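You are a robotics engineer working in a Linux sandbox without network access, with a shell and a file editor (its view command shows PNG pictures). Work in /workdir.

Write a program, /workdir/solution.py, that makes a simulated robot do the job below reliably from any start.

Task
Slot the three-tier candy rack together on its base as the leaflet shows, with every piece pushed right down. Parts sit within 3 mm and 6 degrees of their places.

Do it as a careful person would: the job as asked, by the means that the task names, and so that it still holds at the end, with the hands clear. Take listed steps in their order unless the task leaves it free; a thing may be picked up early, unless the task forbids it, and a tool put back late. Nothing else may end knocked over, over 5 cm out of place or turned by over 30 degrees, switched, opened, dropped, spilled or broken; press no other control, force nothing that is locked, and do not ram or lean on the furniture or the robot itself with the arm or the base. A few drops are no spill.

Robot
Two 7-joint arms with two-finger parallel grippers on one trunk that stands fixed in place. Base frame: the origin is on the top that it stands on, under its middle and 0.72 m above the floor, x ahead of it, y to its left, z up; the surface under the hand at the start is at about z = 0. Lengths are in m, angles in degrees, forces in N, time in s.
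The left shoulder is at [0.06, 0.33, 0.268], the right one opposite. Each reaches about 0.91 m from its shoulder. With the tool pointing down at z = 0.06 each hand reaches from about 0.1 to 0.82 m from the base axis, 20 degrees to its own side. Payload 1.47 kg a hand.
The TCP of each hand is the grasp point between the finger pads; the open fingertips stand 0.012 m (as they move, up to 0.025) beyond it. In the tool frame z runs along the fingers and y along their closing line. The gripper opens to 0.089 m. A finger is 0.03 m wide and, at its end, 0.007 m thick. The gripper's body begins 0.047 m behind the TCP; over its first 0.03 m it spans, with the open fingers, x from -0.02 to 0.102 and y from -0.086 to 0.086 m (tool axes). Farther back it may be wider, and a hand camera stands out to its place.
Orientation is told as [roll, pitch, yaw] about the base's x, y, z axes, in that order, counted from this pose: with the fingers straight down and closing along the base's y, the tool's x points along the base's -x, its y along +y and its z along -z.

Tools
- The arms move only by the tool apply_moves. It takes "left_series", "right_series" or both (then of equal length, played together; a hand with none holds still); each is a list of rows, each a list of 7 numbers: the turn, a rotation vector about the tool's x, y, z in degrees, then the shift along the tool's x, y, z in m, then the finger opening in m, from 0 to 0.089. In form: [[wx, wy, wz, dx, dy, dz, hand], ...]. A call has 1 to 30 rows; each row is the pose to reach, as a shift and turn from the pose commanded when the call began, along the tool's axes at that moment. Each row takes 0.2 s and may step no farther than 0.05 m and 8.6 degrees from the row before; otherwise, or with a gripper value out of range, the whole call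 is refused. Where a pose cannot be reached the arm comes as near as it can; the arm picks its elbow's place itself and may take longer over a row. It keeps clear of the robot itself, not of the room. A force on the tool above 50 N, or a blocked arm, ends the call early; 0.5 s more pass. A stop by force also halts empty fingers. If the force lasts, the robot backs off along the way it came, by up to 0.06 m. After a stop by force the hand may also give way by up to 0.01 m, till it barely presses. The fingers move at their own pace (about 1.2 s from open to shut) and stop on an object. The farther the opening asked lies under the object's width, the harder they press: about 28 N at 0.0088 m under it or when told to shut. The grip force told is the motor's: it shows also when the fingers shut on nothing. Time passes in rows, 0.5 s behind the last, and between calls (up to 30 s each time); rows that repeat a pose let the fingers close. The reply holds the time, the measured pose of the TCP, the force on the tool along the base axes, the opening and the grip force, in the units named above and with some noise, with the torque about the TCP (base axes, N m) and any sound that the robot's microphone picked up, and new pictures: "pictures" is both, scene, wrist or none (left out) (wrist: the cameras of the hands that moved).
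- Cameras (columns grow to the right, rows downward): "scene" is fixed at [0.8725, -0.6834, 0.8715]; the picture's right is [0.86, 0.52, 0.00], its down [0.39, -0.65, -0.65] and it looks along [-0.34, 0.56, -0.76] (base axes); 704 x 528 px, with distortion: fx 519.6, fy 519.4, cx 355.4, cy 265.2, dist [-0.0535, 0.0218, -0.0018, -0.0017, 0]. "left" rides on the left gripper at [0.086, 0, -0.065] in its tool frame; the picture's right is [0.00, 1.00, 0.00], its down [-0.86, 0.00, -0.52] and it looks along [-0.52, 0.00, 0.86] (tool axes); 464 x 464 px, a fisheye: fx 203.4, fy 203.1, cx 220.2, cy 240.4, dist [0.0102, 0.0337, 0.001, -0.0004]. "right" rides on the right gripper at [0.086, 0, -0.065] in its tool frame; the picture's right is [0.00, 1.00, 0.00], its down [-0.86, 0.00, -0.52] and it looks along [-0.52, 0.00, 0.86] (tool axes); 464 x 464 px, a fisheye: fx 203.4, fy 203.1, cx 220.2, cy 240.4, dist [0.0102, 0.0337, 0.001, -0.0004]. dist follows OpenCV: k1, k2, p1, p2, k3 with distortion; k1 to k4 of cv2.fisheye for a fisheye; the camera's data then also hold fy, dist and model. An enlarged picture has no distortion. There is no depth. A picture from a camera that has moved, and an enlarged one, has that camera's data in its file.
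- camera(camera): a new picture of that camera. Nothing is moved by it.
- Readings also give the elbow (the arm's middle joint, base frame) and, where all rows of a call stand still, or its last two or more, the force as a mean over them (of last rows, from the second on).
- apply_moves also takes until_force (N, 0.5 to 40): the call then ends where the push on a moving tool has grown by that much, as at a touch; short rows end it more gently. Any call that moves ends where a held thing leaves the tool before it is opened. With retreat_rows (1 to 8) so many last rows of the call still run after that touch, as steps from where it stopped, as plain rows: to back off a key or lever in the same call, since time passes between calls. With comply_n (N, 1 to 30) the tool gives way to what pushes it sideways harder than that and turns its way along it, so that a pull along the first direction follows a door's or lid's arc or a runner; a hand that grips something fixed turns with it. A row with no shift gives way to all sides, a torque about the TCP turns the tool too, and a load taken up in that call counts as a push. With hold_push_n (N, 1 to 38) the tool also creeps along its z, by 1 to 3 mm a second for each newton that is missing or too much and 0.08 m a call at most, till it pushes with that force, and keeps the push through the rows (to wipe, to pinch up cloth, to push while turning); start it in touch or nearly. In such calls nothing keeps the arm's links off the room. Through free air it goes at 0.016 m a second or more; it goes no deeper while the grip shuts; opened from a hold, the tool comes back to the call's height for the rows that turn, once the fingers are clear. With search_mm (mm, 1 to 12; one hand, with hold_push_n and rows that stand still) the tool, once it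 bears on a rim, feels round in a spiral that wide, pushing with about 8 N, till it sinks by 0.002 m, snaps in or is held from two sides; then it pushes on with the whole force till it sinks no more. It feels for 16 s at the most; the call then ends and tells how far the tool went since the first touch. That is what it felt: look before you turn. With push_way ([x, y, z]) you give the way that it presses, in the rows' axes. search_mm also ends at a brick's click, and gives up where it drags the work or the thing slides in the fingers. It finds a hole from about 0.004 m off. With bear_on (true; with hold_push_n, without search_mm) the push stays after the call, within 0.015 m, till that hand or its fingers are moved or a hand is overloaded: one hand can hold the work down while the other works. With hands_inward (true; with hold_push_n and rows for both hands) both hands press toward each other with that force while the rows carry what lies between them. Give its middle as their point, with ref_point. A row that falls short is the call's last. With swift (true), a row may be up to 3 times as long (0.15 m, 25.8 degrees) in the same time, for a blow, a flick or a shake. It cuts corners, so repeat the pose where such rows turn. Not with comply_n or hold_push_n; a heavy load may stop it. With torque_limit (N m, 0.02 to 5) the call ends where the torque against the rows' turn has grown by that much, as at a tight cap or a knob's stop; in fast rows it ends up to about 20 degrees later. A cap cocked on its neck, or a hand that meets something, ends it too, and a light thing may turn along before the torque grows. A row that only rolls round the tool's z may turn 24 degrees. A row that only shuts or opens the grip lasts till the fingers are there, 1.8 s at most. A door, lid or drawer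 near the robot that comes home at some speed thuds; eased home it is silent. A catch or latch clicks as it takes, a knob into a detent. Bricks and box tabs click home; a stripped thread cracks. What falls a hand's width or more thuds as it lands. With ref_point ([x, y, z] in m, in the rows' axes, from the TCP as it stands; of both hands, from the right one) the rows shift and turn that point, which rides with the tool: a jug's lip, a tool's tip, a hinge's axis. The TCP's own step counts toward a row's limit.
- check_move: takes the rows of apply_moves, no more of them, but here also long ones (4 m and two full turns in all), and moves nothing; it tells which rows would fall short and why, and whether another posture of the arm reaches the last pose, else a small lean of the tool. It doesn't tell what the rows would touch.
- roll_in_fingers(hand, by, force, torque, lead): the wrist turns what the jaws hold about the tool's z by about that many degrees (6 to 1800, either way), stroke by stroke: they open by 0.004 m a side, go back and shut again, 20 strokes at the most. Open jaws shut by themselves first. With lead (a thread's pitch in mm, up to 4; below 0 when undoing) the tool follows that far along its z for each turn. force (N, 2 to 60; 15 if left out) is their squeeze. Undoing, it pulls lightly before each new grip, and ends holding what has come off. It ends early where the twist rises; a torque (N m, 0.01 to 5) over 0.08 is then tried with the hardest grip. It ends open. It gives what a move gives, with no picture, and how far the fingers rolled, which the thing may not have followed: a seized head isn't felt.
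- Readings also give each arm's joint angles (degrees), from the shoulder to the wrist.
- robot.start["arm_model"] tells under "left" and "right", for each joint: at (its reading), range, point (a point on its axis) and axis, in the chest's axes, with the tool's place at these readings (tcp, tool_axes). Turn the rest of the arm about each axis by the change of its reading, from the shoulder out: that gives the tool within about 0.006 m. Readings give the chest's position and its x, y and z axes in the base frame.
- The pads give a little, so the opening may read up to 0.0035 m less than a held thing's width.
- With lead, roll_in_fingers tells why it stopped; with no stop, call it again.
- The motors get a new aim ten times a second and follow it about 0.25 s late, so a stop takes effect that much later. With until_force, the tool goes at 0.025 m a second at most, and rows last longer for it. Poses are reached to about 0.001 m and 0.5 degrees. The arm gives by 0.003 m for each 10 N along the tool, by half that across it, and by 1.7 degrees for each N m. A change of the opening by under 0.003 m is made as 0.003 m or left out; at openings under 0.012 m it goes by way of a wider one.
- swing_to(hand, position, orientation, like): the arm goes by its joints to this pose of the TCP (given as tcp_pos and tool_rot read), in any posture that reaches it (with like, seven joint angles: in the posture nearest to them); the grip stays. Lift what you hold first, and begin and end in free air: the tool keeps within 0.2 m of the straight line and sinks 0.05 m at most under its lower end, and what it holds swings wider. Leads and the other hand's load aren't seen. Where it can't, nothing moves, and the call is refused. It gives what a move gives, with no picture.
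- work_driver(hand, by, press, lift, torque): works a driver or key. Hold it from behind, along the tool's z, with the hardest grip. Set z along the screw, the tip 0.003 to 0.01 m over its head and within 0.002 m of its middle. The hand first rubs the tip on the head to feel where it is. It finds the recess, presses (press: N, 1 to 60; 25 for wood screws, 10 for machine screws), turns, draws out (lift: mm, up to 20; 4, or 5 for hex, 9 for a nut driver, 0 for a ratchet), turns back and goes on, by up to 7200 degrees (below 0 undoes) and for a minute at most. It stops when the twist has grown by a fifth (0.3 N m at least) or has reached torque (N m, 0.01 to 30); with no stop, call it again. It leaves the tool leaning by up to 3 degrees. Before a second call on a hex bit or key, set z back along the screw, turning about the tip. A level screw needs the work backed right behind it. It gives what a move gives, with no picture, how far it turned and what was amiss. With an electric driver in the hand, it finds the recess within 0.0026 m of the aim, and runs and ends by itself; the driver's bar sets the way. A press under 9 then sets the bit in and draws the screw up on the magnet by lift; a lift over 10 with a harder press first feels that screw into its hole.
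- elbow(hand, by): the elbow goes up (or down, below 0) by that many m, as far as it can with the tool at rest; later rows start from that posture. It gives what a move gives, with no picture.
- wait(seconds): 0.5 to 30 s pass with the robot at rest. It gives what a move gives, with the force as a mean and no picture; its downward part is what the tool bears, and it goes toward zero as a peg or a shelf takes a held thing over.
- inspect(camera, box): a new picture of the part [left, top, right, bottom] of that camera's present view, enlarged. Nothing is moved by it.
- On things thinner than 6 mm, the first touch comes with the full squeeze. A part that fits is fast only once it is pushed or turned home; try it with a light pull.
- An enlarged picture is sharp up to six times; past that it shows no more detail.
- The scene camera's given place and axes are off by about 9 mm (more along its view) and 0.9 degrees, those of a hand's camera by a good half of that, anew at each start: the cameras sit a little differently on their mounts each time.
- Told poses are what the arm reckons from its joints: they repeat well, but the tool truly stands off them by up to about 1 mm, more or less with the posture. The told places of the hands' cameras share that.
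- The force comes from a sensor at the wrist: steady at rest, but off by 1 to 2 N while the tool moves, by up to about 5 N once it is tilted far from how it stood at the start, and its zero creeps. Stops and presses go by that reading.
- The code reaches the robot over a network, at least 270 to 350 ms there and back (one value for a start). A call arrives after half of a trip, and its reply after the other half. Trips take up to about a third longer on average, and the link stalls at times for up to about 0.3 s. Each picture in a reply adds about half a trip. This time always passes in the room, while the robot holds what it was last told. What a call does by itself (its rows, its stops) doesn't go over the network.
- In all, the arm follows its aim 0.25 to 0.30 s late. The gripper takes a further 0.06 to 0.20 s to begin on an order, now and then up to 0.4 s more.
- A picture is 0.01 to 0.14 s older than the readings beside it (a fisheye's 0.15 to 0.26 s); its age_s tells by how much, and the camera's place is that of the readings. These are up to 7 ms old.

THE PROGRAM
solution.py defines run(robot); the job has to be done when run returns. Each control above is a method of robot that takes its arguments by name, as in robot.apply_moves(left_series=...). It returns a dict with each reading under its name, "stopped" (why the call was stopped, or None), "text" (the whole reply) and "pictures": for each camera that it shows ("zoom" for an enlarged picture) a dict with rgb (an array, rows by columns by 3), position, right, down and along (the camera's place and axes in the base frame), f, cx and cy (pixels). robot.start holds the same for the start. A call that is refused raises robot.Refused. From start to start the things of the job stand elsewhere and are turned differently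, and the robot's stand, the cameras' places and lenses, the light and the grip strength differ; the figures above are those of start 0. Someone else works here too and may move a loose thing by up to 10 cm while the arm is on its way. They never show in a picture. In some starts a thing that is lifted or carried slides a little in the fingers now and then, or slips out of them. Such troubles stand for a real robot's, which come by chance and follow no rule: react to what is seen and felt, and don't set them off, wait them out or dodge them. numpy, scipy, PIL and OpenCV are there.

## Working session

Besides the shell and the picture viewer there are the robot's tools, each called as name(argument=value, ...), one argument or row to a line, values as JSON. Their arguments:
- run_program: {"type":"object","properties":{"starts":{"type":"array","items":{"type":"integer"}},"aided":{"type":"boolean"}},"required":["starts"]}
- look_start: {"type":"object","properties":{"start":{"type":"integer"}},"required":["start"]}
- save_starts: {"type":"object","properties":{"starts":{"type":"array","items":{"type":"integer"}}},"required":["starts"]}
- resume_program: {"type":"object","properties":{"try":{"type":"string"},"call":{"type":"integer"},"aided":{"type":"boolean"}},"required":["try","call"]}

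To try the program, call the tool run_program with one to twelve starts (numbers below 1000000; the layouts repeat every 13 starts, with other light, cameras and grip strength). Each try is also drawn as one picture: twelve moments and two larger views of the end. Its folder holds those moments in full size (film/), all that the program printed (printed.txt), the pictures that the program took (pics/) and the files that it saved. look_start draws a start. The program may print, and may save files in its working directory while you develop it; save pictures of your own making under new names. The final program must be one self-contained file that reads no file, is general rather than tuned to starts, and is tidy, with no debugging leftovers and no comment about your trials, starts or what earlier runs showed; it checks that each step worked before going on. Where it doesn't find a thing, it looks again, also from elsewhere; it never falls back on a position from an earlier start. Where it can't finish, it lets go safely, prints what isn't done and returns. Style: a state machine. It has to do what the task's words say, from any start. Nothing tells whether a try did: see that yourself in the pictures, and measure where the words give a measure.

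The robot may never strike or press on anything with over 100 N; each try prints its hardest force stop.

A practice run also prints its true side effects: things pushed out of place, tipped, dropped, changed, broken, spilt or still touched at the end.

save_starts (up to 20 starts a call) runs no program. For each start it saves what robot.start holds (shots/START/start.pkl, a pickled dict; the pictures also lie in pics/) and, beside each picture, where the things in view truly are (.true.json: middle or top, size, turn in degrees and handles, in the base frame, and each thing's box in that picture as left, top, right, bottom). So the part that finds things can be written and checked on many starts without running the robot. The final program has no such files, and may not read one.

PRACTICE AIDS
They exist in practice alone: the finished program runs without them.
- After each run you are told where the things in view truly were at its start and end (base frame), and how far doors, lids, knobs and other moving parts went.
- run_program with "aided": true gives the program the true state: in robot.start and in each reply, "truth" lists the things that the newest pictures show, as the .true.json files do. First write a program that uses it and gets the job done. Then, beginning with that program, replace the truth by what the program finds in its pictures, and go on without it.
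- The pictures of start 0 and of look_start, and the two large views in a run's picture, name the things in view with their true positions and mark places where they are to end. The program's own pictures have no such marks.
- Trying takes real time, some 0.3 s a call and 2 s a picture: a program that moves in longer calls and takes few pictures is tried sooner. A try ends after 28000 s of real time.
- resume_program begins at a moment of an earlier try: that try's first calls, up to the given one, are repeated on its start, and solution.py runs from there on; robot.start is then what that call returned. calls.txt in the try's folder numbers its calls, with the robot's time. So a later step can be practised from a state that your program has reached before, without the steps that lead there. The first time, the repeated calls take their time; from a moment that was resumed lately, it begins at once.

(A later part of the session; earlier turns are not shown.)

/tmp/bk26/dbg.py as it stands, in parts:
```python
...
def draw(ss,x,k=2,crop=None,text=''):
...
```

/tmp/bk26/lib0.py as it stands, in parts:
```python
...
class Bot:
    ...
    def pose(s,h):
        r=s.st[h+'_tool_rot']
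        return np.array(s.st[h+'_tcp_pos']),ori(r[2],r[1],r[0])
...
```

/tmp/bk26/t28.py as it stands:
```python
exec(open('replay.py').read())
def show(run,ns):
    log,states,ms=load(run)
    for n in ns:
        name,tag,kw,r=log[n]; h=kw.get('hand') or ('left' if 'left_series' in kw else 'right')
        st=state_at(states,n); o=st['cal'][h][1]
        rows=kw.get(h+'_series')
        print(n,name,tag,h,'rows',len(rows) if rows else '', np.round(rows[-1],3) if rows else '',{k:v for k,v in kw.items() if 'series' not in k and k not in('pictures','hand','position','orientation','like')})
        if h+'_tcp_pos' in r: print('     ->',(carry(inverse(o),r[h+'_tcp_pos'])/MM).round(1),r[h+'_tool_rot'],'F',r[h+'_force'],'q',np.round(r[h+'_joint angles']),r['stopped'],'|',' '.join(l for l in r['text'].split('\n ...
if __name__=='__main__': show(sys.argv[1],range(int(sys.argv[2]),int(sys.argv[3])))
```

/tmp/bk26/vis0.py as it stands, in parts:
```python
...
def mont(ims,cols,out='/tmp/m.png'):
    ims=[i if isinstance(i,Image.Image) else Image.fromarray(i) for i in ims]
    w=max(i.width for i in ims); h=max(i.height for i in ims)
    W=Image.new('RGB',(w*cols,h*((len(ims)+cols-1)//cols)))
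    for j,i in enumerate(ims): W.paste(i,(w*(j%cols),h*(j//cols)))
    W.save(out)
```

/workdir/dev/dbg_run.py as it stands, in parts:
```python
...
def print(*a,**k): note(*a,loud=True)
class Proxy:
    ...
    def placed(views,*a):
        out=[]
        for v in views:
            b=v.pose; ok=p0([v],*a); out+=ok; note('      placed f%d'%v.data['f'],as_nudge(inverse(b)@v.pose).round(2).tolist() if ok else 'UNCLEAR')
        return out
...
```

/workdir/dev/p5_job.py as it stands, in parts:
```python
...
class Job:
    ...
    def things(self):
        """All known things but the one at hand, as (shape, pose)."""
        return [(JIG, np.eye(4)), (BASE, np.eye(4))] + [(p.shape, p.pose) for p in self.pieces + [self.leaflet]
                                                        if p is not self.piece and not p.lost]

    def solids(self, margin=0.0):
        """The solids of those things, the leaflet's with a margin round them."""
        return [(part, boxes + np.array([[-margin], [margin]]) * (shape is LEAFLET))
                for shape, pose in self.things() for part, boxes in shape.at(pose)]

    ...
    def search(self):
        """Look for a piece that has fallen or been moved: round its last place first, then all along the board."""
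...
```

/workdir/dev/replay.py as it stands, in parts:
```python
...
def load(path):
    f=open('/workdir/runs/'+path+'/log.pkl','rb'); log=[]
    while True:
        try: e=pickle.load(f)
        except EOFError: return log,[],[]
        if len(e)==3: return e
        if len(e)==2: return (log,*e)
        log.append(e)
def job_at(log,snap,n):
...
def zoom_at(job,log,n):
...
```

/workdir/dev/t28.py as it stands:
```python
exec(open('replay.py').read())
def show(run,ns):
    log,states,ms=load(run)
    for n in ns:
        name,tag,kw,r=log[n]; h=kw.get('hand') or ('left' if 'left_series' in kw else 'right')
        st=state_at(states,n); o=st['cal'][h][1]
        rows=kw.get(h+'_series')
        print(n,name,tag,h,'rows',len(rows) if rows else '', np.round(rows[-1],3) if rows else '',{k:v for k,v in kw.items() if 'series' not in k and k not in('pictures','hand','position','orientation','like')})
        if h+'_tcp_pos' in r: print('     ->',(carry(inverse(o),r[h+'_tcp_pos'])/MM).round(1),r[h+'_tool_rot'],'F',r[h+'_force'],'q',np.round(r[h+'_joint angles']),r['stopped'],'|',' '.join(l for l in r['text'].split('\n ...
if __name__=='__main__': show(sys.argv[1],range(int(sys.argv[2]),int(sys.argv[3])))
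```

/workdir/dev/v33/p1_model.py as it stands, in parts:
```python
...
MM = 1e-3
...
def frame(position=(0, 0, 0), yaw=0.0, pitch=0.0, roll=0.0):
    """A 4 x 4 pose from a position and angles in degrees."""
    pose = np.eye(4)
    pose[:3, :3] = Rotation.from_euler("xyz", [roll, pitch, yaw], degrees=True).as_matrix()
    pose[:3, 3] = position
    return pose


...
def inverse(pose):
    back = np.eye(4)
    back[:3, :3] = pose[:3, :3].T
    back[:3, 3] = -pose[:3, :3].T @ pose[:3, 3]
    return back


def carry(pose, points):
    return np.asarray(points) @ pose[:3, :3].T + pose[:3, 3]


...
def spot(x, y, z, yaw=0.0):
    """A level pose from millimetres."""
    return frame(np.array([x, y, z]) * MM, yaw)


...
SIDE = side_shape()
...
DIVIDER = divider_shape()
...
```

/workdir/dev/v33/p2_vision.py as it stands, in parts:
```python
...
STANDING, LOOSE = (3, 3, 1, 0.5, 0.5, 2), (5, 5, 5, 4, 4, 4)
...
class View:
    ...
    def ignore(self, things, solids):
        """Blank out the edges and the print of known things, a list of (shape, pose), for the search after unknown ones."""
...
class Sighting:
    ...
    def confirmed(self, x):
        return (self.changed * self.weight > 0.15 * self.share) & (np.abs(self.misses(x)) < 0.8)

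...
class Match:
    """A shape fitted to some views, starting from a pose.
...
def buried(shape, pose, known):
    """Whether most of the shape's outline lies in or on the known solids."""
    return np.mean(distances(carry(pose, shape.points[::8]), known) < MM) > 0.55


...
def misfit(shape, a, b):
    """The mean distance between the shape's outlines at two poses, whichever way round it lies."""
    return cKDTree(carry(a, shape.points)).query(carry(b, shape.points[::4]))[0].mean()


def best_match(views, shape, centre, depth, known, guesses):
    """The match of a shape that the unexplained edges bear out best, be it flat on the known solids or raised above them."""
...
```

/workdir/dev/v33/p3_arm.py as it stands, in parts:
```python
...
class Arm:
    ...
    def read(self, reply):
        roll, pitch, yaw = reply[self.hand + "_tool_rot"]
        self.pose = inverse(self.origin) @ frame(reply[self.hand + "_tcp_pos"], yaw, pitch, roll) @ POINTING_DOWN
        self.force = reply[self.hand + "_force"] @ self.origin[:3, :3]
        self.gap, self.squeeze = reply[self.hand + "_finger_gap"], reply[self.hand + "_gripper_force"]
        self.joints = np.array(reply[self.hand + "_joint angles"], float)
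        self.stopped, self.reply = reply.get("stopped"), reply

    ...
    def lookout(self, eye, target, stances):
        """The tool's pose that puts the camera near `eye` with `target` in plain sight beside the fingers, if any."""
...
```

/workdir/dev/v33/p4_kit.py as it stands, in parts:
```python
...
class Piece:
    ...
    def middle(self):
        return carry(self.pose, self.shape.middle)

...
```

```bash
cd /workdir/dev; python t28.py 034_start158 228 240 | cut -c1-260; cat > t77.py <<'E'
exec(open('replay.py').read())
log,states,ms=load(sys.argv[1])
b=[t for t in log[0][3]['truth'] if t['name']=='candy rack base'][0]; psi=round((b['yaw']-90)/45)*45
T=frame((0.535,-0.055,0.029)) if psi==0 else frame((0.4812,0.0066,0.029),psi)
for n in range(int(sys.argv[2]),int(sys.argv[3])):
    tr=log[n][3].get('truth')
    if tr:
        print(n,log[n][0],log[n][1])
        for t in tr:
            c=carry(inverse(T),t['centre'])/MM
            if any(w in t['name'] for w in sys.argv[4].split(',')) and abs(c[1])<130: print('     ',t['name'],c.round(1),round(t['yaw']-psi,1),t['tilt'])
E
python t77.py 034_start158 228 240 lip,one-slot,side
```

```text
228 apply_moves align lip 3 right rows 4 [ 0.37  0.    0.14 -0.   -0.    0.02  0.  ] {}
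     -> [-28.7  -2.  219.6] [-0.2, 0.1, -135.0] F [-0.6, 0.8, 0.6] q [29. 12. 14. 99. -3. 69. -1.] None | right joints allow a turn about the tool's z of: [180.0, -180.0]
229 apply_moves align lip 3 right rows 6 [0.   0.   0.   0.   0.   0.01 0.  ] {'until_force': 6}
     -> [-29.   -2.1 204.8] [-0.2, 0.1, -135.0] F [-0.6, 0.6, 0.7] q [ 29.  12.  14. 101.  -3.  67.  -1.] None | right joints allow a turn about the tool's z of: [180.0, -180.0]
230 inspect align lip 3 right rows   {'camera': 'scene', 'box': [222, 173, 367, 282]}
231 inspect align lip 3 right rows   {'camera': 'left', 'box': [48, 110, 195, 257]}
232 apply_moves insert lip 3 right rows 4 [-0.12 -0.03 -0.01 -0.    0.    0.01  0.  ] {'until_force': 6}
     -> [-29.2  -2.4 190.8] [-0.2, 0.1, -135.0] F [-0.3, 0.6, 0.4] q [ 29.  13.  14. 102.  -3.  65.  -1.] None | right joints allow a turn about the tool's z of: [180.0, -180.0]
233 apply_moves insert lip 3 right rows 1 [ 0.  0.  0. -0. -0.  0.  0.] {}
     -> [-31.7  -2.3 190.8] [-0.1, 0.1, -135.0] F [-0.2, 0.8, 0.3] q [ 29.  13.  15. 102.  -4.  65.  -0.] None | right joints allow a turn about the tool's z of: [180.0, -180.0]
234 apply_moves insert lip 3 right rows 30 [0.   0.   0.   0.   0.   0.07 0.  ] {'until_force': 10, 'comply_n': 1.5}
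     -> [-31.8  -0.6 180.6] [-0.4, 0.5, -135.0] F [-0.7, 0.3, 1.7] q [ 29.  14.  15. 104.  -3.  63.  -0.] stopped in row 10 (right hand): the force on the tool changed by as much as was asked; the commanded pose now lies on the row's line, as far along as the 
235 apply_moves insert lip 3 right rows 1 [0. 0. 0. 0. 0. 0. 0.] {}
     -> [-31.8  -0.4 180.5] [-0.3, 0.5, -135.0] F [-0.3, 0.4, 1.3] q [ 29.  14.  15. 104.  -3.  63.  -0.] None | right joints allow a turn about the tool's z of: [180.0, -180.0]
236 inspect insert lip 3 right rows   {'camera': 'scene', 'box': [226, 182, 368, 288]}
237 inspect insert lip 3 right rows   {'camera': 'left', 'box': [53, 119, 196, 262]}
238 wait recover lip 3 right rows   {'seconds': 1}
     -> [-31.8  -0.4 180.5] [-0.3, 0.6, -135.0] F [-0.1, 0.5, 0.4] q [ 29.  14.  15. 104.  -3.  63.  -0.] None | 
239 swing_to recover lip 3 left rows   {}
     -> [-459.5  305.8  329.9] [0.1, 0.0, -144.9] F [-0.3, 0.2, 0.0] q [-35. -19.   0. 114.   0.  84.   0.] None | 
228 apply_moves align lip 3
      stepped rack side [ -1.1 -99.6  55. ] 180.0 0
      stepped rack side [-1.1 99.8 55. ] 180.0 0
      rack lip [92.2  0.8 38. ] 90.0 0
      rack lip [30.   0.8 63. ] 90.0 0
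      rack lip [-30.1   0.1 171. ] 90.0 0
229 apply_moves align lip 3
      stepped rack side [ -1.1 -99.6  55. ] 180.0 0
      stepped rack side [-1.1 99.8 55. ] 180.0 0
      rack lip [92.2  0.8 38. ] 90.0 0
      rack lip [30.   0.8 63. ] 90.0 0
      rack lip [-30.1   0.1 156. ] 90.0 0
230 inspect align lip 3
      stepped rack side [ -1.1 -99.6  55. ] 180.0 0
      stepped rack side [-1.1 99.8 55. ] 180.0 0
      rack lip [92.2  0.8 38. ] 90.0 0
      rack lip [30.   0.8 63. ] 90.0 0
      rack lip [-30.1   0.1 156. ] 90.0 0
231 inspect align lip 3
      stepped rack side [ -1.1 -99.6  55. ] 180.0 0
      stepped rack side [-1.1 99.8 55. ] 180.0 0
      rack lip [92.2  0.8 38. ] 90.0 0
      rack lip [30.   0.8 63. ] 90.0 0
      rack lip [-30.1   0.1 156. ] 90.0 0
232 apply_moves insert lip 3
      stepped rack side [ -1.1 -99.6  55. ] 180.0 0
      stepped rack side [-1.1 99.8 55. ] 180.0 0
      rack lip [92.2  0.8 38. ] 90.0 0
      rack lip [30.   0.8 63. ] 90.0 0
      rack lip [-30.1   0.1 142. ] 90.0 0
233 apply_moves insert lip 3
      stepped rack side [ -1.1 -99.6  55. ] 180.0 0
      stepped rack side [-1.1 99.8 55. ] 180.0 0
      rack lip [92.2  0.8 38. ] 90.0 0
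      rack lip [30.   0.8 63. ] 90.0 0
      rack lip [-33.    0.1 142. ] 90.0 0
234 apply_moves insert lip 3
      stepped rack side [ -0.4 -98.9  55. ] 180.0 1
      stepped rack side [ -1.1 101.3  55. ] 180.0 1
      rack lip [92.2  0.8 38. ] 90.0 0
      rack lip [30.   0.8 63. ] 90.0 0
      rack lip [-33.    1.6 147. ] 90.0 0
235 apply_moves insert lip 3
      stepped rack side [ -1.1 -99.6  55. ] 180.0 0
      stepped rack side [-1.1 99.8 55. ] 180.0 0
      rack lip [92.2  0.8 38. ] 90.0 0
      rack lip [30.   0.8 63. ] 90.0 0
      rack lip [-33.    1.6 147. ] 90.0 0
236 inspect insert lip 3
      stepped rack side [ -1.1 -99.6  55. ] 180.0 0
      stepped rack side [-1.1 99.8 55. ] 180.0 0
      rack lip [92.2  0.8 38. ] 90.0 0
      rack lip [30.   0.8 63. ] 90.0 0
      rack lip [-33.    1.6 147. ] 90.0 0
237 inspect insert lip 3
      stepped rack side [ -1.1 -99.6  55. ] 180.0 0
      stepped rack side [-1.1 99.8 55. ] 180.0 0
      rack lip [92.2  0.8 38. ] 90.0 0
      rack lip [30.   0.8 63. ] 90.0 0
      rack lip [-33.    1.6 147. ] 90.0 0
238 wait recover lip 3
      stepped rack side [ -1.1 -99.6  55. ] 180.0 0
      stepped rack side [-1.1 99.8 55. ] 180.0 0
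      rack lip [92.2  0.8 38. ] 90.0 0
      rack lip [30.   0.8 63. ] 90.0 0
      rack lip [-33.    1.6 147. ] 90.0 0
239 swing_to recover lip 3
      stepped rack side [ -1.1 -99.6  55. ] 180.0 0
      stepped rack side [-1.1 99.8 55. ] 180.0 0
      rack lip [92.2  0.8 38. ] 90.0 0
      rack lip [30.   0.8 63. ] 90.0 0
      rack lip [-33.    1.6 147. ] 90.0 0
```

```bash
cd /workdir/dev; python - <<'E'
exec(open('replay.py').read())
log,states,ms=load('034_start158')
rows=np.array(log[234][2]['right_series']); print(rows[[0,1,9,29]].round(5)); print(log[234][3]['text'][:900])
E
cat > /workdir/solution.py <<'E'
import numpy as np
def show(r):
    c,s=np.cos(np.pi/4),np.sin(np.pi/4); R=np.array([[c,-s,0],[s,c,0],[0,0,1]])
    f=lambda p:(R@(np.array(p)-[0.4812,0.0066,0.029])*1000).round(1)
    lips=[t for t in r.get('truth',[]) if t['name']=='rack lip' and t['centre'][2]>0.11]
    print(f(r['right_tcp_pos']),r['right_force'],r['right_moment'],r['right_gripper_force'],[(f(t['centre']),t['tilt']) for t in lips],(r['stopped'] or '')[:30])
def run(robot):
    robot.camera(camera='scene')
    for k in range(16):
        show(robot.apply_moves(right_series=[[0,0,0,0,0,0.0022,0]],pictures='none'))
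E
```

```text
[[0.   0.   0.   0.   0.   0.   0.  ]
 [0.   0.   0.   0.   0.   0.   0.  ]
 [0.   0.   0.   0.   0.   0.02 0.  ]
 [0.   0.   0.   0.   0.   0.06 0.  ]]
clock: 549.3
left_tcp_pos: [0.2574, 0.2924, 0.3553]
left_tool_rot: [4.1, 52.9, 92.4]
left_force: [-0.5, 1.0, -0.2]
left_moment: [-0.12, -0.14, -0.02]
left_finger_gap: 0.0119
left_gripper_force: 0.1
left_joint angles: [-38.5, -41.1, -2.7, 141.0, 38.6, 115.6, -123.8]
left_elbow: [-0.0609, 0.2371, 0.5229]
right_tcp_pos: [0.4579, 0.0299, 0.2107]
right_tool_rot: [-0.4, 0.5, -135.0]
right_force: [-0.7, 0.3, 1.7]
right_moment: [-0.07, -0.01, 0.0]
right_finger_gap: 0.0059
right_gripper_force: 24.3
right_joint angles: [28.7, 13.5, 14.6, 103.5, -3.4, 62.9, -0.5]
right_elbow: [0.1572, -0.262, 0.541]
right joints allow a turn about the tool's z of: [180.0, -180.0]
chest position: [-0.0001, 0.0002, 0.268]
chest axes: [[1.0, 0.0, 0.0], [0.0, 1.0, 0.0], [0.0, 0.0, 1.0]]
stopped in row 10 (right hand): the force on the tool changed by as much as was asked; the commanded pose now lies on the row's line, 
```

resume_program(
  try="034_start158",
  call=233,
  aided=true,
)

```text
start 158: the program ran to its end; ended at 565 s after 17 calls; force stops 0; side effects: candy lip3 is still touched; picture: runs/035_start158/film.png
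truly, at the start (base frame, m): stepped rack side middle [0.214, -0.15, 0.083], turned 45.0 degrees; stepped rack side middle [0.177, -0.113, 0.083], turned 45.0 degrees; slotted rack shelf middle [0.779, 0.134, 0.029], turned 45.0 degrees; slotted rack shelf middle [0.658, 0.254, 0.029], turned 45.0 degrees; slotted rack shelf middle [0.718, 0.194, 0.029], turned 45.0 degrees; rack lip middle [0.361, -0.297, 0.052], turned 45.0 degrees; rack lip middle [0.324, -0.26, 0.052], turned 45.0 degrees; rack lip middle [0.287, -0.223, 0.052], turned 45.0 degrees; rack header middle [0.25, -0.187, 0.07], turned 45.0 degrees; lane divider middle [0.536, 0.246, 0.033], turned 135.0 degrees; lane divider middle [0.569, 0.279, 0.033], turned 135.0 degrees; lane divider middle [0.601, 0.311, 0.033], turned 135.0 degrees; lane divider middle [0.634, 0.344, 0.033], turned 135.0 degrees; lane divider middle [0.666, 0.376, 0.033], turned 135.0 degrees; candy rack leaflet middle [0.495, 0.484, 0.133], turned 46.0 degrees; candy rack base middle [0.481, 0.007, 0.022], turned 45.0 degrees
truly, at the end (base frame, m): stepped rack side middle [0.411, -0.062, 0.084], turned 135.0 degrees; stepped rack side middle [0.553, 0.079, 0.084], turned 135.0 degrees; slotted rack shelf middle [0.482, 0.009, 0.109], turned 45.0 degrees; slotted rack shelf middle [0.525, -0.035, 0.084], turned 45.0 degrees; slotted rack shelf middle [0.439, 0.053, 0.134], turned 45.0 degrees; rack lip middle [0.547, -0.058, 0.067], turned 45.0 degrees; rack lip middle [0.504, -0.014, 0.092], turned 45.0 degrees; rack lip middle [0.46, 0.032, 0.175], turned 45.0 degrees; rack header middle [0.25, -0.187, 0.07], turned 45.0 degrees; lane divider middle [0.536, 0.246, 0.033], turned 135.0 degrees; lane divider middle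 [0.569, 0.279, 0.033], turned 135.0 degrees; lane divider middle [0.601, 0.311, 0.033], turned 135.0 degrees; lane divider middle [0.634, 0.344, 0.033], turned 135.0 degrees; lane divider middle [0.666, 0.376, 0.033], turned 135.0 degrees; candy rack base middle [0.481, 0.007, 0.022], turned 45.0 degrees; rack jig board middle [0.481, 0.007, 0.023], turned 45.0 degrees
[-32.8  -1.6 190.4] [-0.1, 0.9, 0.3] [-0.13, -0.01, 0.01] 23.9 [(array([-32.2,  -0.6, 155. ]), 1)] 
[-32.9  -1.6 187.6] [-0.3, 0.6, 0.4] [-0.1, -0.05, 0.01] 23.6 [(array([-32.2,  -0.6, 152. ]), 1)] 
[-32.9  -1.8 185.4] [-0.1, 0.4, 0.2] [-0.07, -0.02, 0.01] 24.5 [(array([-32.2,  -0.6, 150. ]), 1)] 
[-32.7  -1.5 183.2] [-0.4, 0.9, 0.0] [-0.13, -0.07, 0.01] 24.9 [(array([-32.2,  -0.6, 148. ]), 1)] 
[-32.7  -1.1 182.1] [-0.9, 0.5, 2.2] [0.03, -0.22, 0.01] 23.7 [(array([-32.2,   0.8, 147. ]), 0)] 
[-33.   -1.6 181.6] [-0.4, -0.1, 5.0] [0.02, -0.18, 0.01] 24.5 [(array([-3.30e+01,  1.00e-01,  1.46e+02]), 0)] 
[-33.   -0.6 181.6] [-0.9, -0.4, 8.6] [-0.05, -0.15, 0.01] 23.8 [(array([-32.2,   0.8, 146. ]), 0)] 
[-32.7   0.2 181.7] [-0.9, -0.5, 11.2] [-0.13, -0.07, 0.01] 24.0 [(array([-33. ,   1.6, 146. ]), 0)] 
[-3.260e+01  1.000e-01  1.816e+02] [-1.2, -0.3, 14.1] [-0.16, 0.02, 0.0] 24.7 [(array([-33. ,   1.6, 146. ]), 0)] 
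[-32.5   0.6 181.6] [-1.3, -0.2, 16.5] [-0.17, 0.04, 0.0] 24.3 [(array([-32.2,   2.3, 146. ]), 0)] 
[-32.8   1.4 181.3] [-1.1, -0.5, 18.8] [-0.14, -0.03, 0.01] 24.0 [(array([-32.2,   3.7, 146. ]), 0)] 
[-32.8   2.1 179.7] [-0.9, -0.5, 19.6] [-0.18, -0.01, 0.01] 24.0 [(array([-32.2,   3.7, 146. ]), 0)] 
[-32.7   1.8 176.2] [-1.1, -0.3, 19.7] [-0.16, -0.01, 0.0] 24.2 [(array([-32.2,   2.3, 146. ]), 0)] 
[-32.8   1.8 174.3] [-0.9, -0.7, 19.5] [-0.13, -0.03, 0.01] 24.3 [(array([-33.,   3., 146.]), 0)] 
[-32.7   1.9 172. ] [-0.9, -0.3, 19.5] [-0.16, 0.03, 0.0] 24.4 [(array([-32.2,   2.3, 146. ]), 0)] 
[-32.8   2.4 170.2] [-0.7, -0.4, 19.6] [-0.17, 0.0, 0.01] 25.0 [(array([-33.,   3., 146.]), 0)]
```

```bash
cd /workdir/dev; sed -n '/grasp left side/,/^2[0-9][0-9] grasp/p' /workdir/runs/034_start155/notes.txt | grep -v placed | cut -c1-220 | head -30; python t28.py 034_start155 39 58 | cut -c1-200; grep -l "likely_poses\|discover" t*.py | tr '\n' ' '
```

```text
36 grasp left side 119.6 at [-129.9 -399.9   -0.6    0.1   -0.1  -90.1] F [ 0.4 -0.  -0.2] true-est [-0.  -0.1 -0.4] tilt 0 cpu 0.0
   TEXT 39 lift left side stopped in row 3 (right hand): the held thing left the tool; the commanded pose is now the measured one
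38 lift left side 123.2 at [-129.8 -399.9  100.6    0.1   -0.3  -90.1] F [ 0.1  0.1 -0.1] true-est [   1.    -6.2 -101.6] tilt 0 cpu 0.0
left side: it slipped out of the fingers
40 recover left side 125.0  cpu 0.0
41 choose left side 125.0  cpu 0.0
41 find left side 125.0 r [-130.1 -299.7  100.2] [  0.   0. -90.] LOST true-est [   0.1   -6.3 -101.2] tilt 0 grip 9 w9 direct cpu 0.0
   MOVED 41 search left side stepped rack side to [-130. -306.   54.] 90 0 by 6
41 search left side 605.0 l [-130.1 -299.7  100.2] [  0.   0. -90.] LOST true-est [   0.1   -6.3 -101.2] tilt 0 cpu 336.8
left side: it is nowhere to be seen
194 recover left side 637.4  cpu 0.0
195 choose left side 637.4  cpu 0.0
195 find left side 637.4 l [-130.1 -299.7  100.2] [  0.   0. -90.] LOST true-est [   0.1   -6.3 -101.2] tilt 0 grip 9 w9 direct cpu 0.0
195 search left side 753.3 r [-129.9 -305.6   -0.4] [  0.   0. -90.] loose true-est [-0.  -0.2 -0.6] tilt 0 cpu 113.0
234 choose left side 753.3  cpu 0.0
      match side [-0.3  0.1 -0.4 -0.   0.   0. ] err [0.1 0.1 0.1 0.1 0.1 0. ] sup 0.75 slots 0.00 seen 0.62
      match side [ 0.  -0.   0.2 -0.1 -0.2 -0. ] err [0.1 0.2 0.2 0.1 0.1 0.1] sup 0.82 slots 0.00 seen 0.46
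234 find left side 787.4 r [-129.8 -305.2   -0.6] [ -0.   0. -90.] loose true-est [-0.2 -0.7 -0.4] tilt 0 grip 9 w9 direct cpu 0.6
      match side [ 0.1  0.  -0.2  0.1 -0.1  0. ] err [0.1 0.1 0.1 0.1 0.1 0. ] sup 0.76 slots 0.00 seen 0.62
      match side [ 0.1 -0.1  0.8 -0.  -0.1  0.1] err [0.1 0.2 0.1 0.1 0.1 0.1] sup 0.81 slots 0.00 seen 0.45
237 approach left side 790.6 r [-129.9 -305.4   -0.1] [ -0.  -0. -90.] loose true-est [-0.1 -0.7 -0.9] tilt 0 grip 9 w9 direct cpu 0.7
239 grasp left side 797.3 at [-129.8 -405.4   -0.1   -0.    -0.2  -89.9] F [0.1 0.  0.1] true-est [-0.1 -0.7 -0.9] tilt 0 cpu 0.0
39 apply_moves lift left side right rows 4 [ 0.    0.    0.12  0.   -0.   -0.11  0.  ] {}
     -> [-130.2 -300.2  185.8] [-0.4, 0.2, 89.9] F [0.1, 0.1, -0.1] q [ -5. -24.   1. 143.   0.  61.  86.] stopped in row 3 (right hand): the held thing left the tool; the commanded pose is now the me
40 wait recover left side right rows   {'seconds': 1}
     -> [-130.2 -300.2  185.4] [-0.2, 0.1, 89.9] F [0.3, -0.1, -0.6] q [ -5. -23.   1. 142.   0.  61.  86.] None | 
41 inspect search left side right rows   {'camera': 'scene', 'box': [26, 68, 639, 528]}
42 apply_moves search left side right rows 2 [-0.08 -0.11 -0.03  0.   -0.   -0.05  0.  ] {}
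     -> [-130.9 -300.1  235.2] [-0.3, 0.1, 89.9] F [0.0, -0.4, -0.6] q [ -5. -26.   1. 136.   0.  70.  86.] None | right joints allow a turn about the tool's z of: [160.0, -330.0]
43 apply_moves search left side right rows 2 [ 0.    0.    0.    0.    0.   -0.05  0.  ] {}
     -> [-130.9 -299.9  284.4] [-0.2, 0.1, 89.9] F [0.2, 0.2, -0.4] q [ -5. -26.   1. 128.   0.  78.  86.] None | right joints allow a turn about the tool's z of: [160.0, -340.0]
44 swing_to search left side right rows   {}
     -> [-214.9 -190.9  311.3] [25.5, 0.4, -156.1] F [0.8, 0.0, -0.4] q [ 38. -39.   1. 135. -24.  91.  17.] None | 
45 apply_moves search left side right rows 1 [0.   0.   0.   0.   0.   0.   0.01] {}
     -> [-214.7 -191.1  311.2] [25.5, 0.4, -156.3] F [0.7, 0.0, -0.4] q [ 38. -39.   1. 135. -24.  91.  17.] None | right joints allow a turn about the tool's z of: [220.0, -260.0]
46 inspect search left side right rows   {'camera': 'right', 'box': [111, 62, 331, 283]}
47 swing_to search left side right rows   {}
     -> [-229.9 -395.7  311.3] [-25.5, 0.3, 147.8] F [-0.3, 0.1, -0.3] q [-48. -39.   0. 135.  24.  91. -17.] None | 
48 apply_moves search left side right rows 1 [0.   0.   0.   0.   0.   0.   0.01] {}
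     -> [-229.6 -395.6  311. ] [-25.4, 0.2, 147.8] F [-0.3, 0.0, -0.3] q [-48. -39.   0. 135.  24.  91. -17.] None | right joints allow a turn about the tool's z of: [250.0, -260.0]
49 inspect search left side right rows   {'camera': 'right', 'box': [111, 62, 331, 282]}
50 swing_to search left side right rows   {}
     -> [-158.  -297.8  307.6] [0.2, -1.8, 176.0] F [0.1, -0.2, -0.4] q [ -4. -30.   0. 127.  -0.  85.   0.] None | 
51 apply_moves search left side right rows 1 [0.   0.   0.   0.   0.   0.   0.01] {}
     -> [-158.1 -297.9  307.7] [0.1, -1.7, 175.9] F [0.1, -0.2, -0.2] q [ -4. -30.   0. 127.  -0.  85.   0.] None | right joints allow a turn about the tool's z of: [260.0, -260.0]
52 inspect search left side right rows   {'camera': 'right', 'box': [102, 56, 340, 294]}
53 swing_to search left side right rows   {}
     -> [-190.5 -295.2  297.8] [0.0, 4.9, 175.9] F [0.1, 0.2, -0.4] q [ -4. -43.  -0. 138.  -0.  80.   0.] None | 
54 apply_moves search left side right rows 1 [0.   0.   0.   0.   0.   0.   0.01] {}
     -> [-190.1 -295.2  298.1] [0.0, 4.9, 175.9] F [0.1, 0.2, -0.4] q [ -4. -43.  -0. 138.   0.  80.   0.] None | right joints allow a turn about the tool's z of: [260.0, -260.0]
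55 inspect search left side right rows   {'camera': 'right', 'box': [101, 55, 342, 296]}
56 swing_to search left side right rows   {}
     -> [-311.8 -129.8  313.5] [24.7, -1.8, -132.6] F [0.4, 0.0, -0.8] q [ 68. -47.   0. 138. -23.  99.  19.] None | 
57 apply_moves search left side right rows 1 [0.   0.   0.   0.   0.   0.   0.01] {}
     -> [-311.9 -129.9  313.5] [24.8, -1.8, -132.6] F [0.6, -0.1, -1.0] q [ 68. -47.   0. 138. -23.  99.  19.] None | right joints allow a turn about the tool's z of: [240.0, -270.0]
t22.py t30.py t31.py t32.py t45.py t45old.py t57.py t58.py t63.py t64.py 
```

```bash
cd /workdir/dev; cat t64.py; cat dbg.py | head -40
```

```text
exec(open('t45.py').read().replace("__name__=='__main__'","0"))
ims=[]
for pat in sys.argv[1:]:
    c,job,views=getcase(glob.glob('cases/*%s*'%pat)[0]); p=job.piece; S=p.shape
    job.placed(views)
    for v in views: v.ignore(job.things(),job.solids())
    true=Match(views,S,c['true'],(2,2,2,1,1,1),job.solids()); T=true.pose
    es=edges_in_space(views,c['centre'],0.2,S.lines[0][0]+0.015,job.solids())
    near=[(i,round(np.linalg.norm(a-b)/MM)) for i,(a,b) in enumerate(es) if distances(np.array([a,b]),S.at(T)).max()<4*MM]
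    ps=likely_poses(views,S,c['centre'],0.2,job.solids())
    print(pat,'mid',(carry(T,S.middle)/MM).round(),'centre',(c['centre']/MM).round(),'ev %.2f'%true.evidence,'near',near[:7],'\n    true score',[outline_scores(views,S,np.array([T]),b).round(1)[0] for b in (2.,1.)],'found',outline_scores(views,S,np.array(ps),1.0).round(1)[:5],'best misfit',sorted((round(misfit(S,q,T)/MM,1),i) for i,q in enumerate(ps))[:2],flush=True)
    ims+=[draw([s],true.change,1,None,pat).resize((380,380)) for s in true.sightings]; ims+=[Image.new('RGB',(380,380))]*(-len(ims)%5)
mont(ims,5)
import pickle, glob, sys, time
from PIL import Image, ImageDraw
np.set_printoptions(precision=2,suppress=True,linewidth=170)
def mont(ims,cols,out='/tmp/m.png'):
    ims=[i if isinstance(i,Image.Image) else Image.fromarray(i) for i in ims]
    w=max(i.width for i in ims); h=max(i.height for i in ims)
    W=Image.new('RGB',(w*cols,h*((len(ims)+cols-1)//cols)))
    for j,i in enumerate(ims): W.paste(i,(w*(j%cols),h*(j//cols)))
    W.save(out)
def draw(ss,x,k=2,crop=None,text=''):
    v=ss[0].view
    im=Image.fromarray(cv2.resize(v.data['rgb'],None,fx=k,fy=k,interpolation=cv2.INTER_CUBIC)); d=ImageDraw.Draw(im)
    for s in ss:
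        if s.view is not v: continue
        s.choose(x); s.search(1.5)
        if not len(s.points): continue
        ok=(s.weight>0.15*s.share)&(np.abs(s.misses(x))<0.8)
        for p,o in zip((s.pixels+.5)*k-.5,ok): d.rectangle([p[0]-.4,p[1]-.4,p[0]+.6,p[1]+.6],fill=(0,255,255) if o else (255,0,0))
    if crop: im=im.crop([c*k for c in crop])
    ImageDraw.Draw(im).text((3,3),text,fill='yellow')
    return im
def toolpose(r,h):
    a=r[h+'_tool_rot']; return tool(r[h+'_tcp_pos'],0)*1 if 0 else frame(r[h+'_tcp_pos'],a[2],a[1],a[0])@POINTING_DOWN
def load8(path='../runs/008_start0/log.pkl'):
    L=pickle.load(open(path,'rb')); out=[]; st={}
    for t,r in L:
        st.update({k:v for k,v in r.items() if k!='pictures'})
        if r.get('pictures'):
            h,p=list(r['pictures'].items())[0]; v=View(p); v.tag=t; v.hand=h; v.tool=toolpose(st,h); v.gap=st[h+'_finger_gap']; v.hiders=[(v.tool,gripper_boxes(v.gap))]; v.truth=st.get('truth'); out.append(v)
    return out
MOUNT=np.eye(4); _a=np.radians(31.2)
MOUNT[:3,:3]=np.array([[0,1,0],[-np.cos(_a),0,-np.sin(_a)],[-np.sin(_a),0,np.cos(_a)]]).T; MOUNT[:3,3]=(0.086,0,-0.065)
def P(u,v,z,yaw): return frame((u*MM,v*MM,z*MM),yaw)
def load8c():
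    V=load8(); cal=pickle.load(open('cal8.pkl','rb')); J0=frame((0.535,-0.055,0.029))
    for v in V:
        x,off=cal[v.hand]; v.told[:3,3]-=off; v.pose=v.told@nudge(x[:6]); v.J=J0@nudge(x[6:]); v.tool=v.told@inverse(MOUNT); v.hiders=[(v.tool,gripper_boxes(v.gap))]
    return V
def wire(im,view,pose,boxes,k=1,col='red'):
    d=ImageDraw.Draw(im)
```

```bash
cd /workdir/dev; cat > t78.py <<'E'
exec(open('replay.py').read())
log,states,ms=load('034_start155')
st=[s for s in states if s['name']=='search'][0]
job=job_at(log,st['before'],st['n0']-1); p=job.piece
views=[zoom_at(job,log,n) for n in (46,49,52,55)]
job.placed(views)
for v in views: v.ignore(job.things(),job.solids())
centre=np.r_[p.middle()[:2],0.03]
true=Match(views,SIDE,spot(-130,-305.6,-0.6,-90),(2,2,2,1,1,1),job.solids()); print('true',true.pose[:3,3]/MM,true.support,true.evidence,buried(SIDE,true.pose,job.solids()))
for g in p.kind.stock:
    m=Match(views,SIDE,g,(8,8,8,4,4,4),job.solids(),reaches=(9,6,4,2.5,1.5)); print(m.pose[:3,3]/MM,m.support,m.evidence)
b=best_match(views,SIDE,centre,0.2,job.solids(),p.kind.stock+[p.goal]); print('best',b.pose[:3,3]/MM,b.pose[:3,:3].round(2),b.support,b.evidence)
mont([draw([s],true.change,1,None,'') for s in true.sightings],2)
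E
python t78.py
```

```text
true [-130.23 -305.68   -0.79] 0.6675087099493495 0.04556765575186959 False
[-130.33 -300.41   -0.88] 0.5137376911943133 -0.5825006377718628
[ -78.23 -300.17   -0.55] 0.7542492076443914 0.0
best [-130.2  -305.82   -0.7 ] [[-0.  1.  0.]
 [-1. -0. -0.]
 [-0. -0.  1.]] 0.6730232352171045 0.06452797523202052
```

View /tmp/m.png

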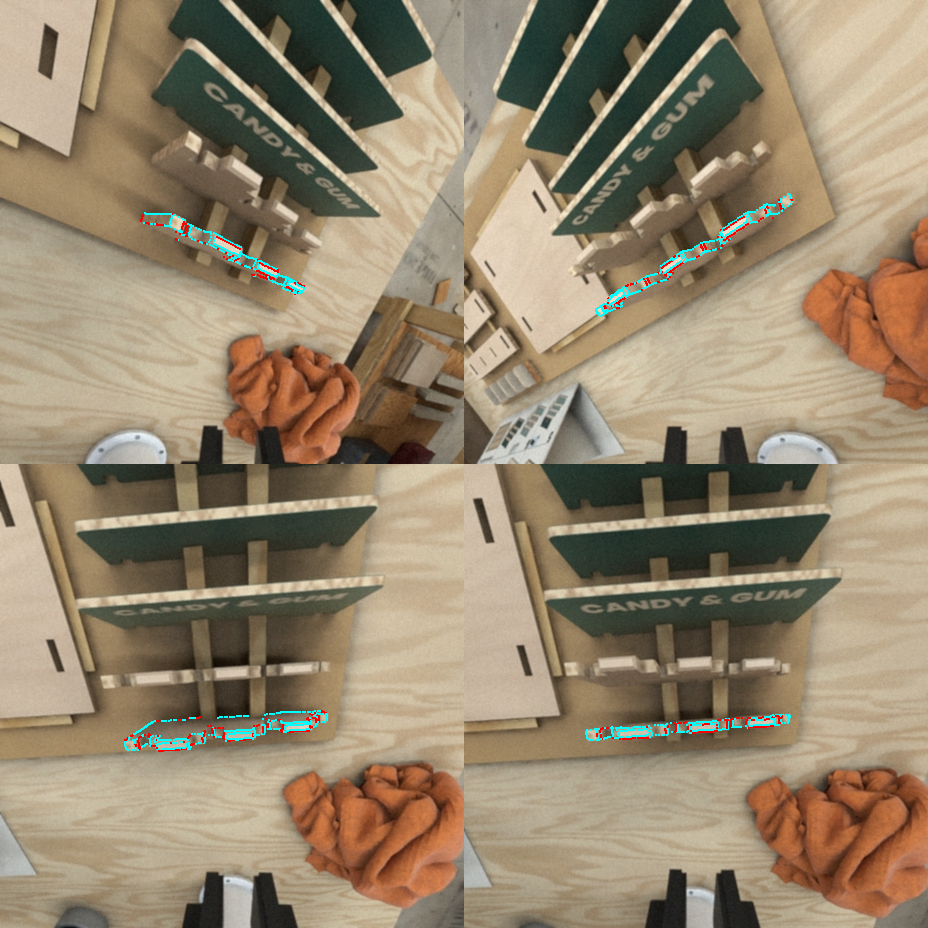

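```bash
cd /workdir/dev; ls cases | wc -l; ls cases | sed 's/.*_//' | sort | uniq -c | sort -rn | head; ls cases | head -5; cat t45.py; ls /workdir/runs/*/log.pkl | sed 's/.*runs.//;s/_.*//' | sort | uniq -c; df -h /workdir | tail -1
```

```text
81
     11 leftside.pkl
     10 lip3.pkl
      8 header.pkl
      8 divider1.pkl
      7 shelf2.pkl
      7 rightside.pkl
      5 divider3.pkl
      4 shelf3.pkl
      4 lip2.pkl
      4 lip1.pkl
020_start27_159_shelf3.pkl
020_start27_43_leftside.pkl
020_start31_193_header.pkl
020_start32_203_lip2.pkl
020_start32_58_rightside.pkl
import os; os.environ['OMP_NUM_THREADS']='1'; os.environ['OPENBLAS_NUM_THREADS']='1'
exec(open('replay.py').read())
cv2.setNumThreads(1)
def getcase(path):
    c=pickle.load(open(path,'rb')); log=[('start','',{},c['start']),('x','',{},c['reply'])]
    job=job_at(log,c['snap'],1); views=[]
    for d,pose,h in c['views']:
        v=View(d); v.pose,v.hiders=pose,h; views.append(v)
    return c,job,views
def far(shape,a,b): return cKDTree(carry(a,shape.points)).query(carry(b,shape.points))[0].max()/MM
def one(path):
    c,job,views=getcase(path); p=job.piece; t0=time.time(); all_=[]
    M0=Match.__init__
    def minit(s,*a,**k): M0(s,*a,**k); all_.append(s)
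    Match.__init__=minit
    ms=job.discover(views,p.shape,c['centre'],0.2,p.kind.stock+[p.goal]); Match.__init__=M0
    m=max(ms,key=lambda m:m.evidence) if ms else None
    false=sorted([x for x in all_ if far(p.shape,x.pose,c['true'])>16],key=lambda m:-m.evidence)[:1]
    d=far(p.shape,m.pose,c['true']) if m else 0
    def pen(x): 
        d=distances(carry(x.pose,p.shape.points[::4]),job.solids()); return 'ev %.2f sup %.2f in %.2f near %.2f min %.1f'%(x.evidence,x.support,np.mean(d<MM),np.mean(d<3.5*MM),d.min()/MM)
    return '%s %-34s true ev %.2f | %s | false %s t %.0f'%('NONE' if not m else 'ok  ' if d<3.5 else 'BAD ',os.path.basename(path)[:-4],c['ev'],'%s err %.1f'%(pen(m),d) if m else '-',pen(false[0]) if false else '-',time.time()-t0)
if __name__=='__main__':
    from multiprocessing import Pool
    paths=sorted(p for pat in sys.argv[1:] for p in glob.glob('cases/%s.pkl'%pat))
    with Pool(2) as pool:
        for r in pool.imap(one,paths): print(r,flush=True)
      1 004
      1 005
      1 006
      1 008
      6 010
      2 011
      2 012
     12 013
      4 014
      1 015
      1 016
      4 017
     12 018
      4 019
      8 020
      7 021
     11 022
      7 023
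      2 025
      6 026
      7 027
      6 028
     10 029
      1 030
     12 031
      1 032
      1 033
     12 034
/dev/vda        252G   31G   51G  38% /
```

```bash
cd /workdir/dev; cat > t79.py <<'E'
# replay of searches: confirmed (C) and missing (M) novel outline of the best candidate at each place
import os; os.environ['OMP_NUM_THREADS']='1'; os.environ['OPENBLAS_NUM_THREADS']='1'
exec(open('replay.py').read())
cv2.setNumThreads(1)
TN={'side':'side','two-slot shelf':'shelf','one-slot shelf':'shelf','lip':'lip','header':'header','divider':'divider'}
def cm(m):
    n=len(m.shape.points); C=sum(s.confirmed(m.change)@(s.share*s.novel) for s in m.sightings)/n; A=sum((s.share*s.novel).sum() for s in m.sightings)/n
    return C,A-C
def one(run):
    log,states,ms=load(run); out=[]
    for st in states:
        if st['name']!='search': continue
        job=job_at(log,st['before'],st['n0']-1); p=job.piece
        if p.shape is DIVIDER: continue
        todo=[n for n in range(st['n0'],st['n1']) if log[n][0]=='inspect' and log[n][2]['camera']!='scene']
        final=st['poses'][st['piece']] if not st['lost'][st['piece']] else None
        job.work_with=lambda a: setattr(job,'arm',a); job.follow_board=lambda: False
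        job.look_from=lambda arm,eye,target,stances: arm.lookout(np.array(eye),target,stances) is not None and bool(todo)
        job.close_up=lambda arm,c,r: zoom_at(job_at(log,st['before'],st['n0']-1),log,todo.pop(0))
        def disc(views,shape,centre,radius,guesses):
            if len(views)<3: return []
            job.placed(views)
            for v in views: v.ignore(job.things(),job.solids())
            b=best_match(views,shape,centre,radius,job.solids(),guesses)
            if b is None: return []
            m=max((Match(views,shape,b.pose@f,LOOSE,job.solids()) for f in shape.flips),key=lambda m:m.evidence)
            print(run,st['n0'],p.name,(centre[:2]/MM).round(),'cand',(carry(m.pose,shape.middle)/MM).round(),'C %.2f M %.2f'%cm(m),'ev %.2f sup %.2f'%(m.evidence,m.support),'TRUE' if final is not None and misfit(shape,m.pose,final)<3*MM else '',flush=True)
            return []
        job.discover=disc
        try: job.search()
        except Trouble: pass
for r in sys.argv[1:]: one(r)
E
cd /workdir/runs; for d in 02[2-9]* 03*; do [ -f $d/notes.txt ] && awk -v d=$d '/^[0-9]+ search/ && !/divider/ {c=$NF; if (c>75) printf "%s %s\n", d, substr($0,1,40) " cpu " c}' $d/notes.txt; done
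```

```text
022_start44 196 search shelf 2 536.3 l [111.4 285.7  cpu 202.4
022_start45 178 search lip 1 457.6 r [ 118.5 -178.3  cpu 173.4
023_start44 62 search right side 201.9 r [ -78.2 -30 cpu 86.6
028_start120 250 search header 623.3 r [ -49.7 -208.7 cpu 85.7
028_start126 100 search right side 362.6 r [ -65.4 -2 cpu 104.8
028_start126 344 search header 1022.1 l [-130.  -109. cpu 82.9
028_start127 250 search header 661.9 r [-266.3 -128.5 cpu 83.0
034_start155 41 search left side 605.0 l [-130.1 -299 cpu 336.8
034_start155 195 search left side 753.3 r [-129.9 -30 cpu 113.0
```

```bash
cd /workdir/dev; (timeout 570 python t79.py 034_start155 > /tmp/a.txt 2>&1 &) ; timeout 570 python t79.py 028_start126 022_start44 022_start45 028_start120 2>&1 | cut -c1-160; cat /tmp/a.txt | cut -c1-160
```

```text
028_start126 100 right side [ -53. -234.] cand [  49. -359.  333.] C 0.11 M 0.10 ev -0.09 sup 0.52 
028_start126 100 right side [  50. -200.] cand [ -65. -251.   72.] C 1.47 M 0.22 ev 1.03 sup 0.86 TRUE
028_start126 238 lip 1 [ 130. -303.] cand [ 130. -301.   23.] C 1.28 M 0.03 ev 1.21 sup 0.98 TRUE
028_start126 344 header [-95.   0.] cand [-165. -153.   -2.] C 1.63 M 0.32 ev 1.00 sup 0.83 TRUE
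022_start44 62 right side [ -65. -268.] cand [ -78. -314.   54.] C 1.01 M 0.30 ev 0.42 sup 0.77 TRUE
022_start44 62 right side [  50. -200.] cand [ -78. -314.   54.] C 1.05 M 0.27 ev 0.52 sup 0.81 TRUE
022_start44 138 shelf 2 [113. 296.] cand [112. 288.   4.] C 4.51 M 0.15 ev 4.21 sup 0.97 TRUE
022_start44 167 shelf 2 [113. 288.] cand [111. 288.   4.] C 4.47 M 0.23 ev 4.02 sup 0.95 TRUE
022_start44 196 shelf 2 [111. 287.] cand [111. 287.   4.] C 4.31 M 0.18 ev 3.95 sup 0.95 TRUE
022_start44 264 lip 1 [95.  0.] cand [178. -90. -16.] C 2.21 M 0.48 ev 1.25 sup 0.83 TRUE
022_start44 326 lip 2 [  79. -302.] cand [  52. -299.   41.] C 0.86 M 0.02 ev 0.81 sup 0.93 TRUE
022_start44 408 header [-96.  -0.] cand [-82. -55. 165.] C 1.10 M 0.33 ev 0.43 sup 0.74 TRUE
022_start44 408 header [-200.    0.] cand [-82. -55. 166.] C 0.67 M 0.23 ev 0.21 sup 0.72 TRUE
022_start44 408 header [50.  0.] cand [-82. -55. 165.] C 1.39 M 0.16 ev 1.07 sup 0.89 TRUE
034_start155 41 left side [-130. -300.] cand [-130. -306.   54.] C 0.92 M 0.44 ev 0.05 sup 0.67 
034_start155 41 left side [-200. -200.] cand [-446. -391.  148.] C 0.11 M 0.08 ev -0.05 sup 0.59 
034_start155 41 left side [-200. -400.] cand [-13. 119.  58.] C 0.03 M 0.06 ev -0.10 sup 0.33 
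034_start155 41 left side [  50. -200.] cand [-263. -172.   31.] C 0.07 M 0.06 ev -0.05 sup 0.55 
034_start155 41 left side [  50. -400.] cand [  1. 101.  52.] C 0.04 M 0.08 ev -0.11 sup 0.34 
034_start155 41 left side [-200.    0.] cand [-130. -306.   55.] C 0.57 M 0.21 ev 0.14 sup 0.74 
034_start155 41 left side [50.  0.] cand [-239.  -61.  244.] C 0.00 M 0.00 ev 0.00 sup 0.93 
034_start155 41 left side [-200.  200.] cand [-119. -298.   49.] C 0.01 M 0.00 ev 0.01 sup 1.00 
034_start155 41 left side [ 50. 200.] cand [-134. -298.   57.] C 0.05 M 0.02 ev 0.02 sup 0.79 
034_start155 41 left side [-200.  400.] cand [-115. -290.   55.] C 0.03 M 0.00 ev 0.02 sup 0.98 
034_start155 41 left side [ 50. 400.] cand [-129. -311.   63.] C 0.04 M 0.01 ev 0.02 sup 0.79 
034_start155 195 left side [-130. -300.] cand [-130. -306.   54.] C 0.91 M 0.45 ev 0.02 sup 0.68 TRUE
034_start155 195 left side [-200. -200.] cand [ -8. 120.  50.] C 0.01 M 0.02 ev -0.03 sup 0.47 
034_start155 195 left side [-200. -400.] cand [-130. -306.   54.] C 1.10 M 0.38 ev 0.34 sup 0.74 TRUE
034_start155 398 lip 2 [  78. -301.] cand [ 116. -301.   20.] C 1.42 M 0.28 ev 0.87 sup 0.84 TRUE
```

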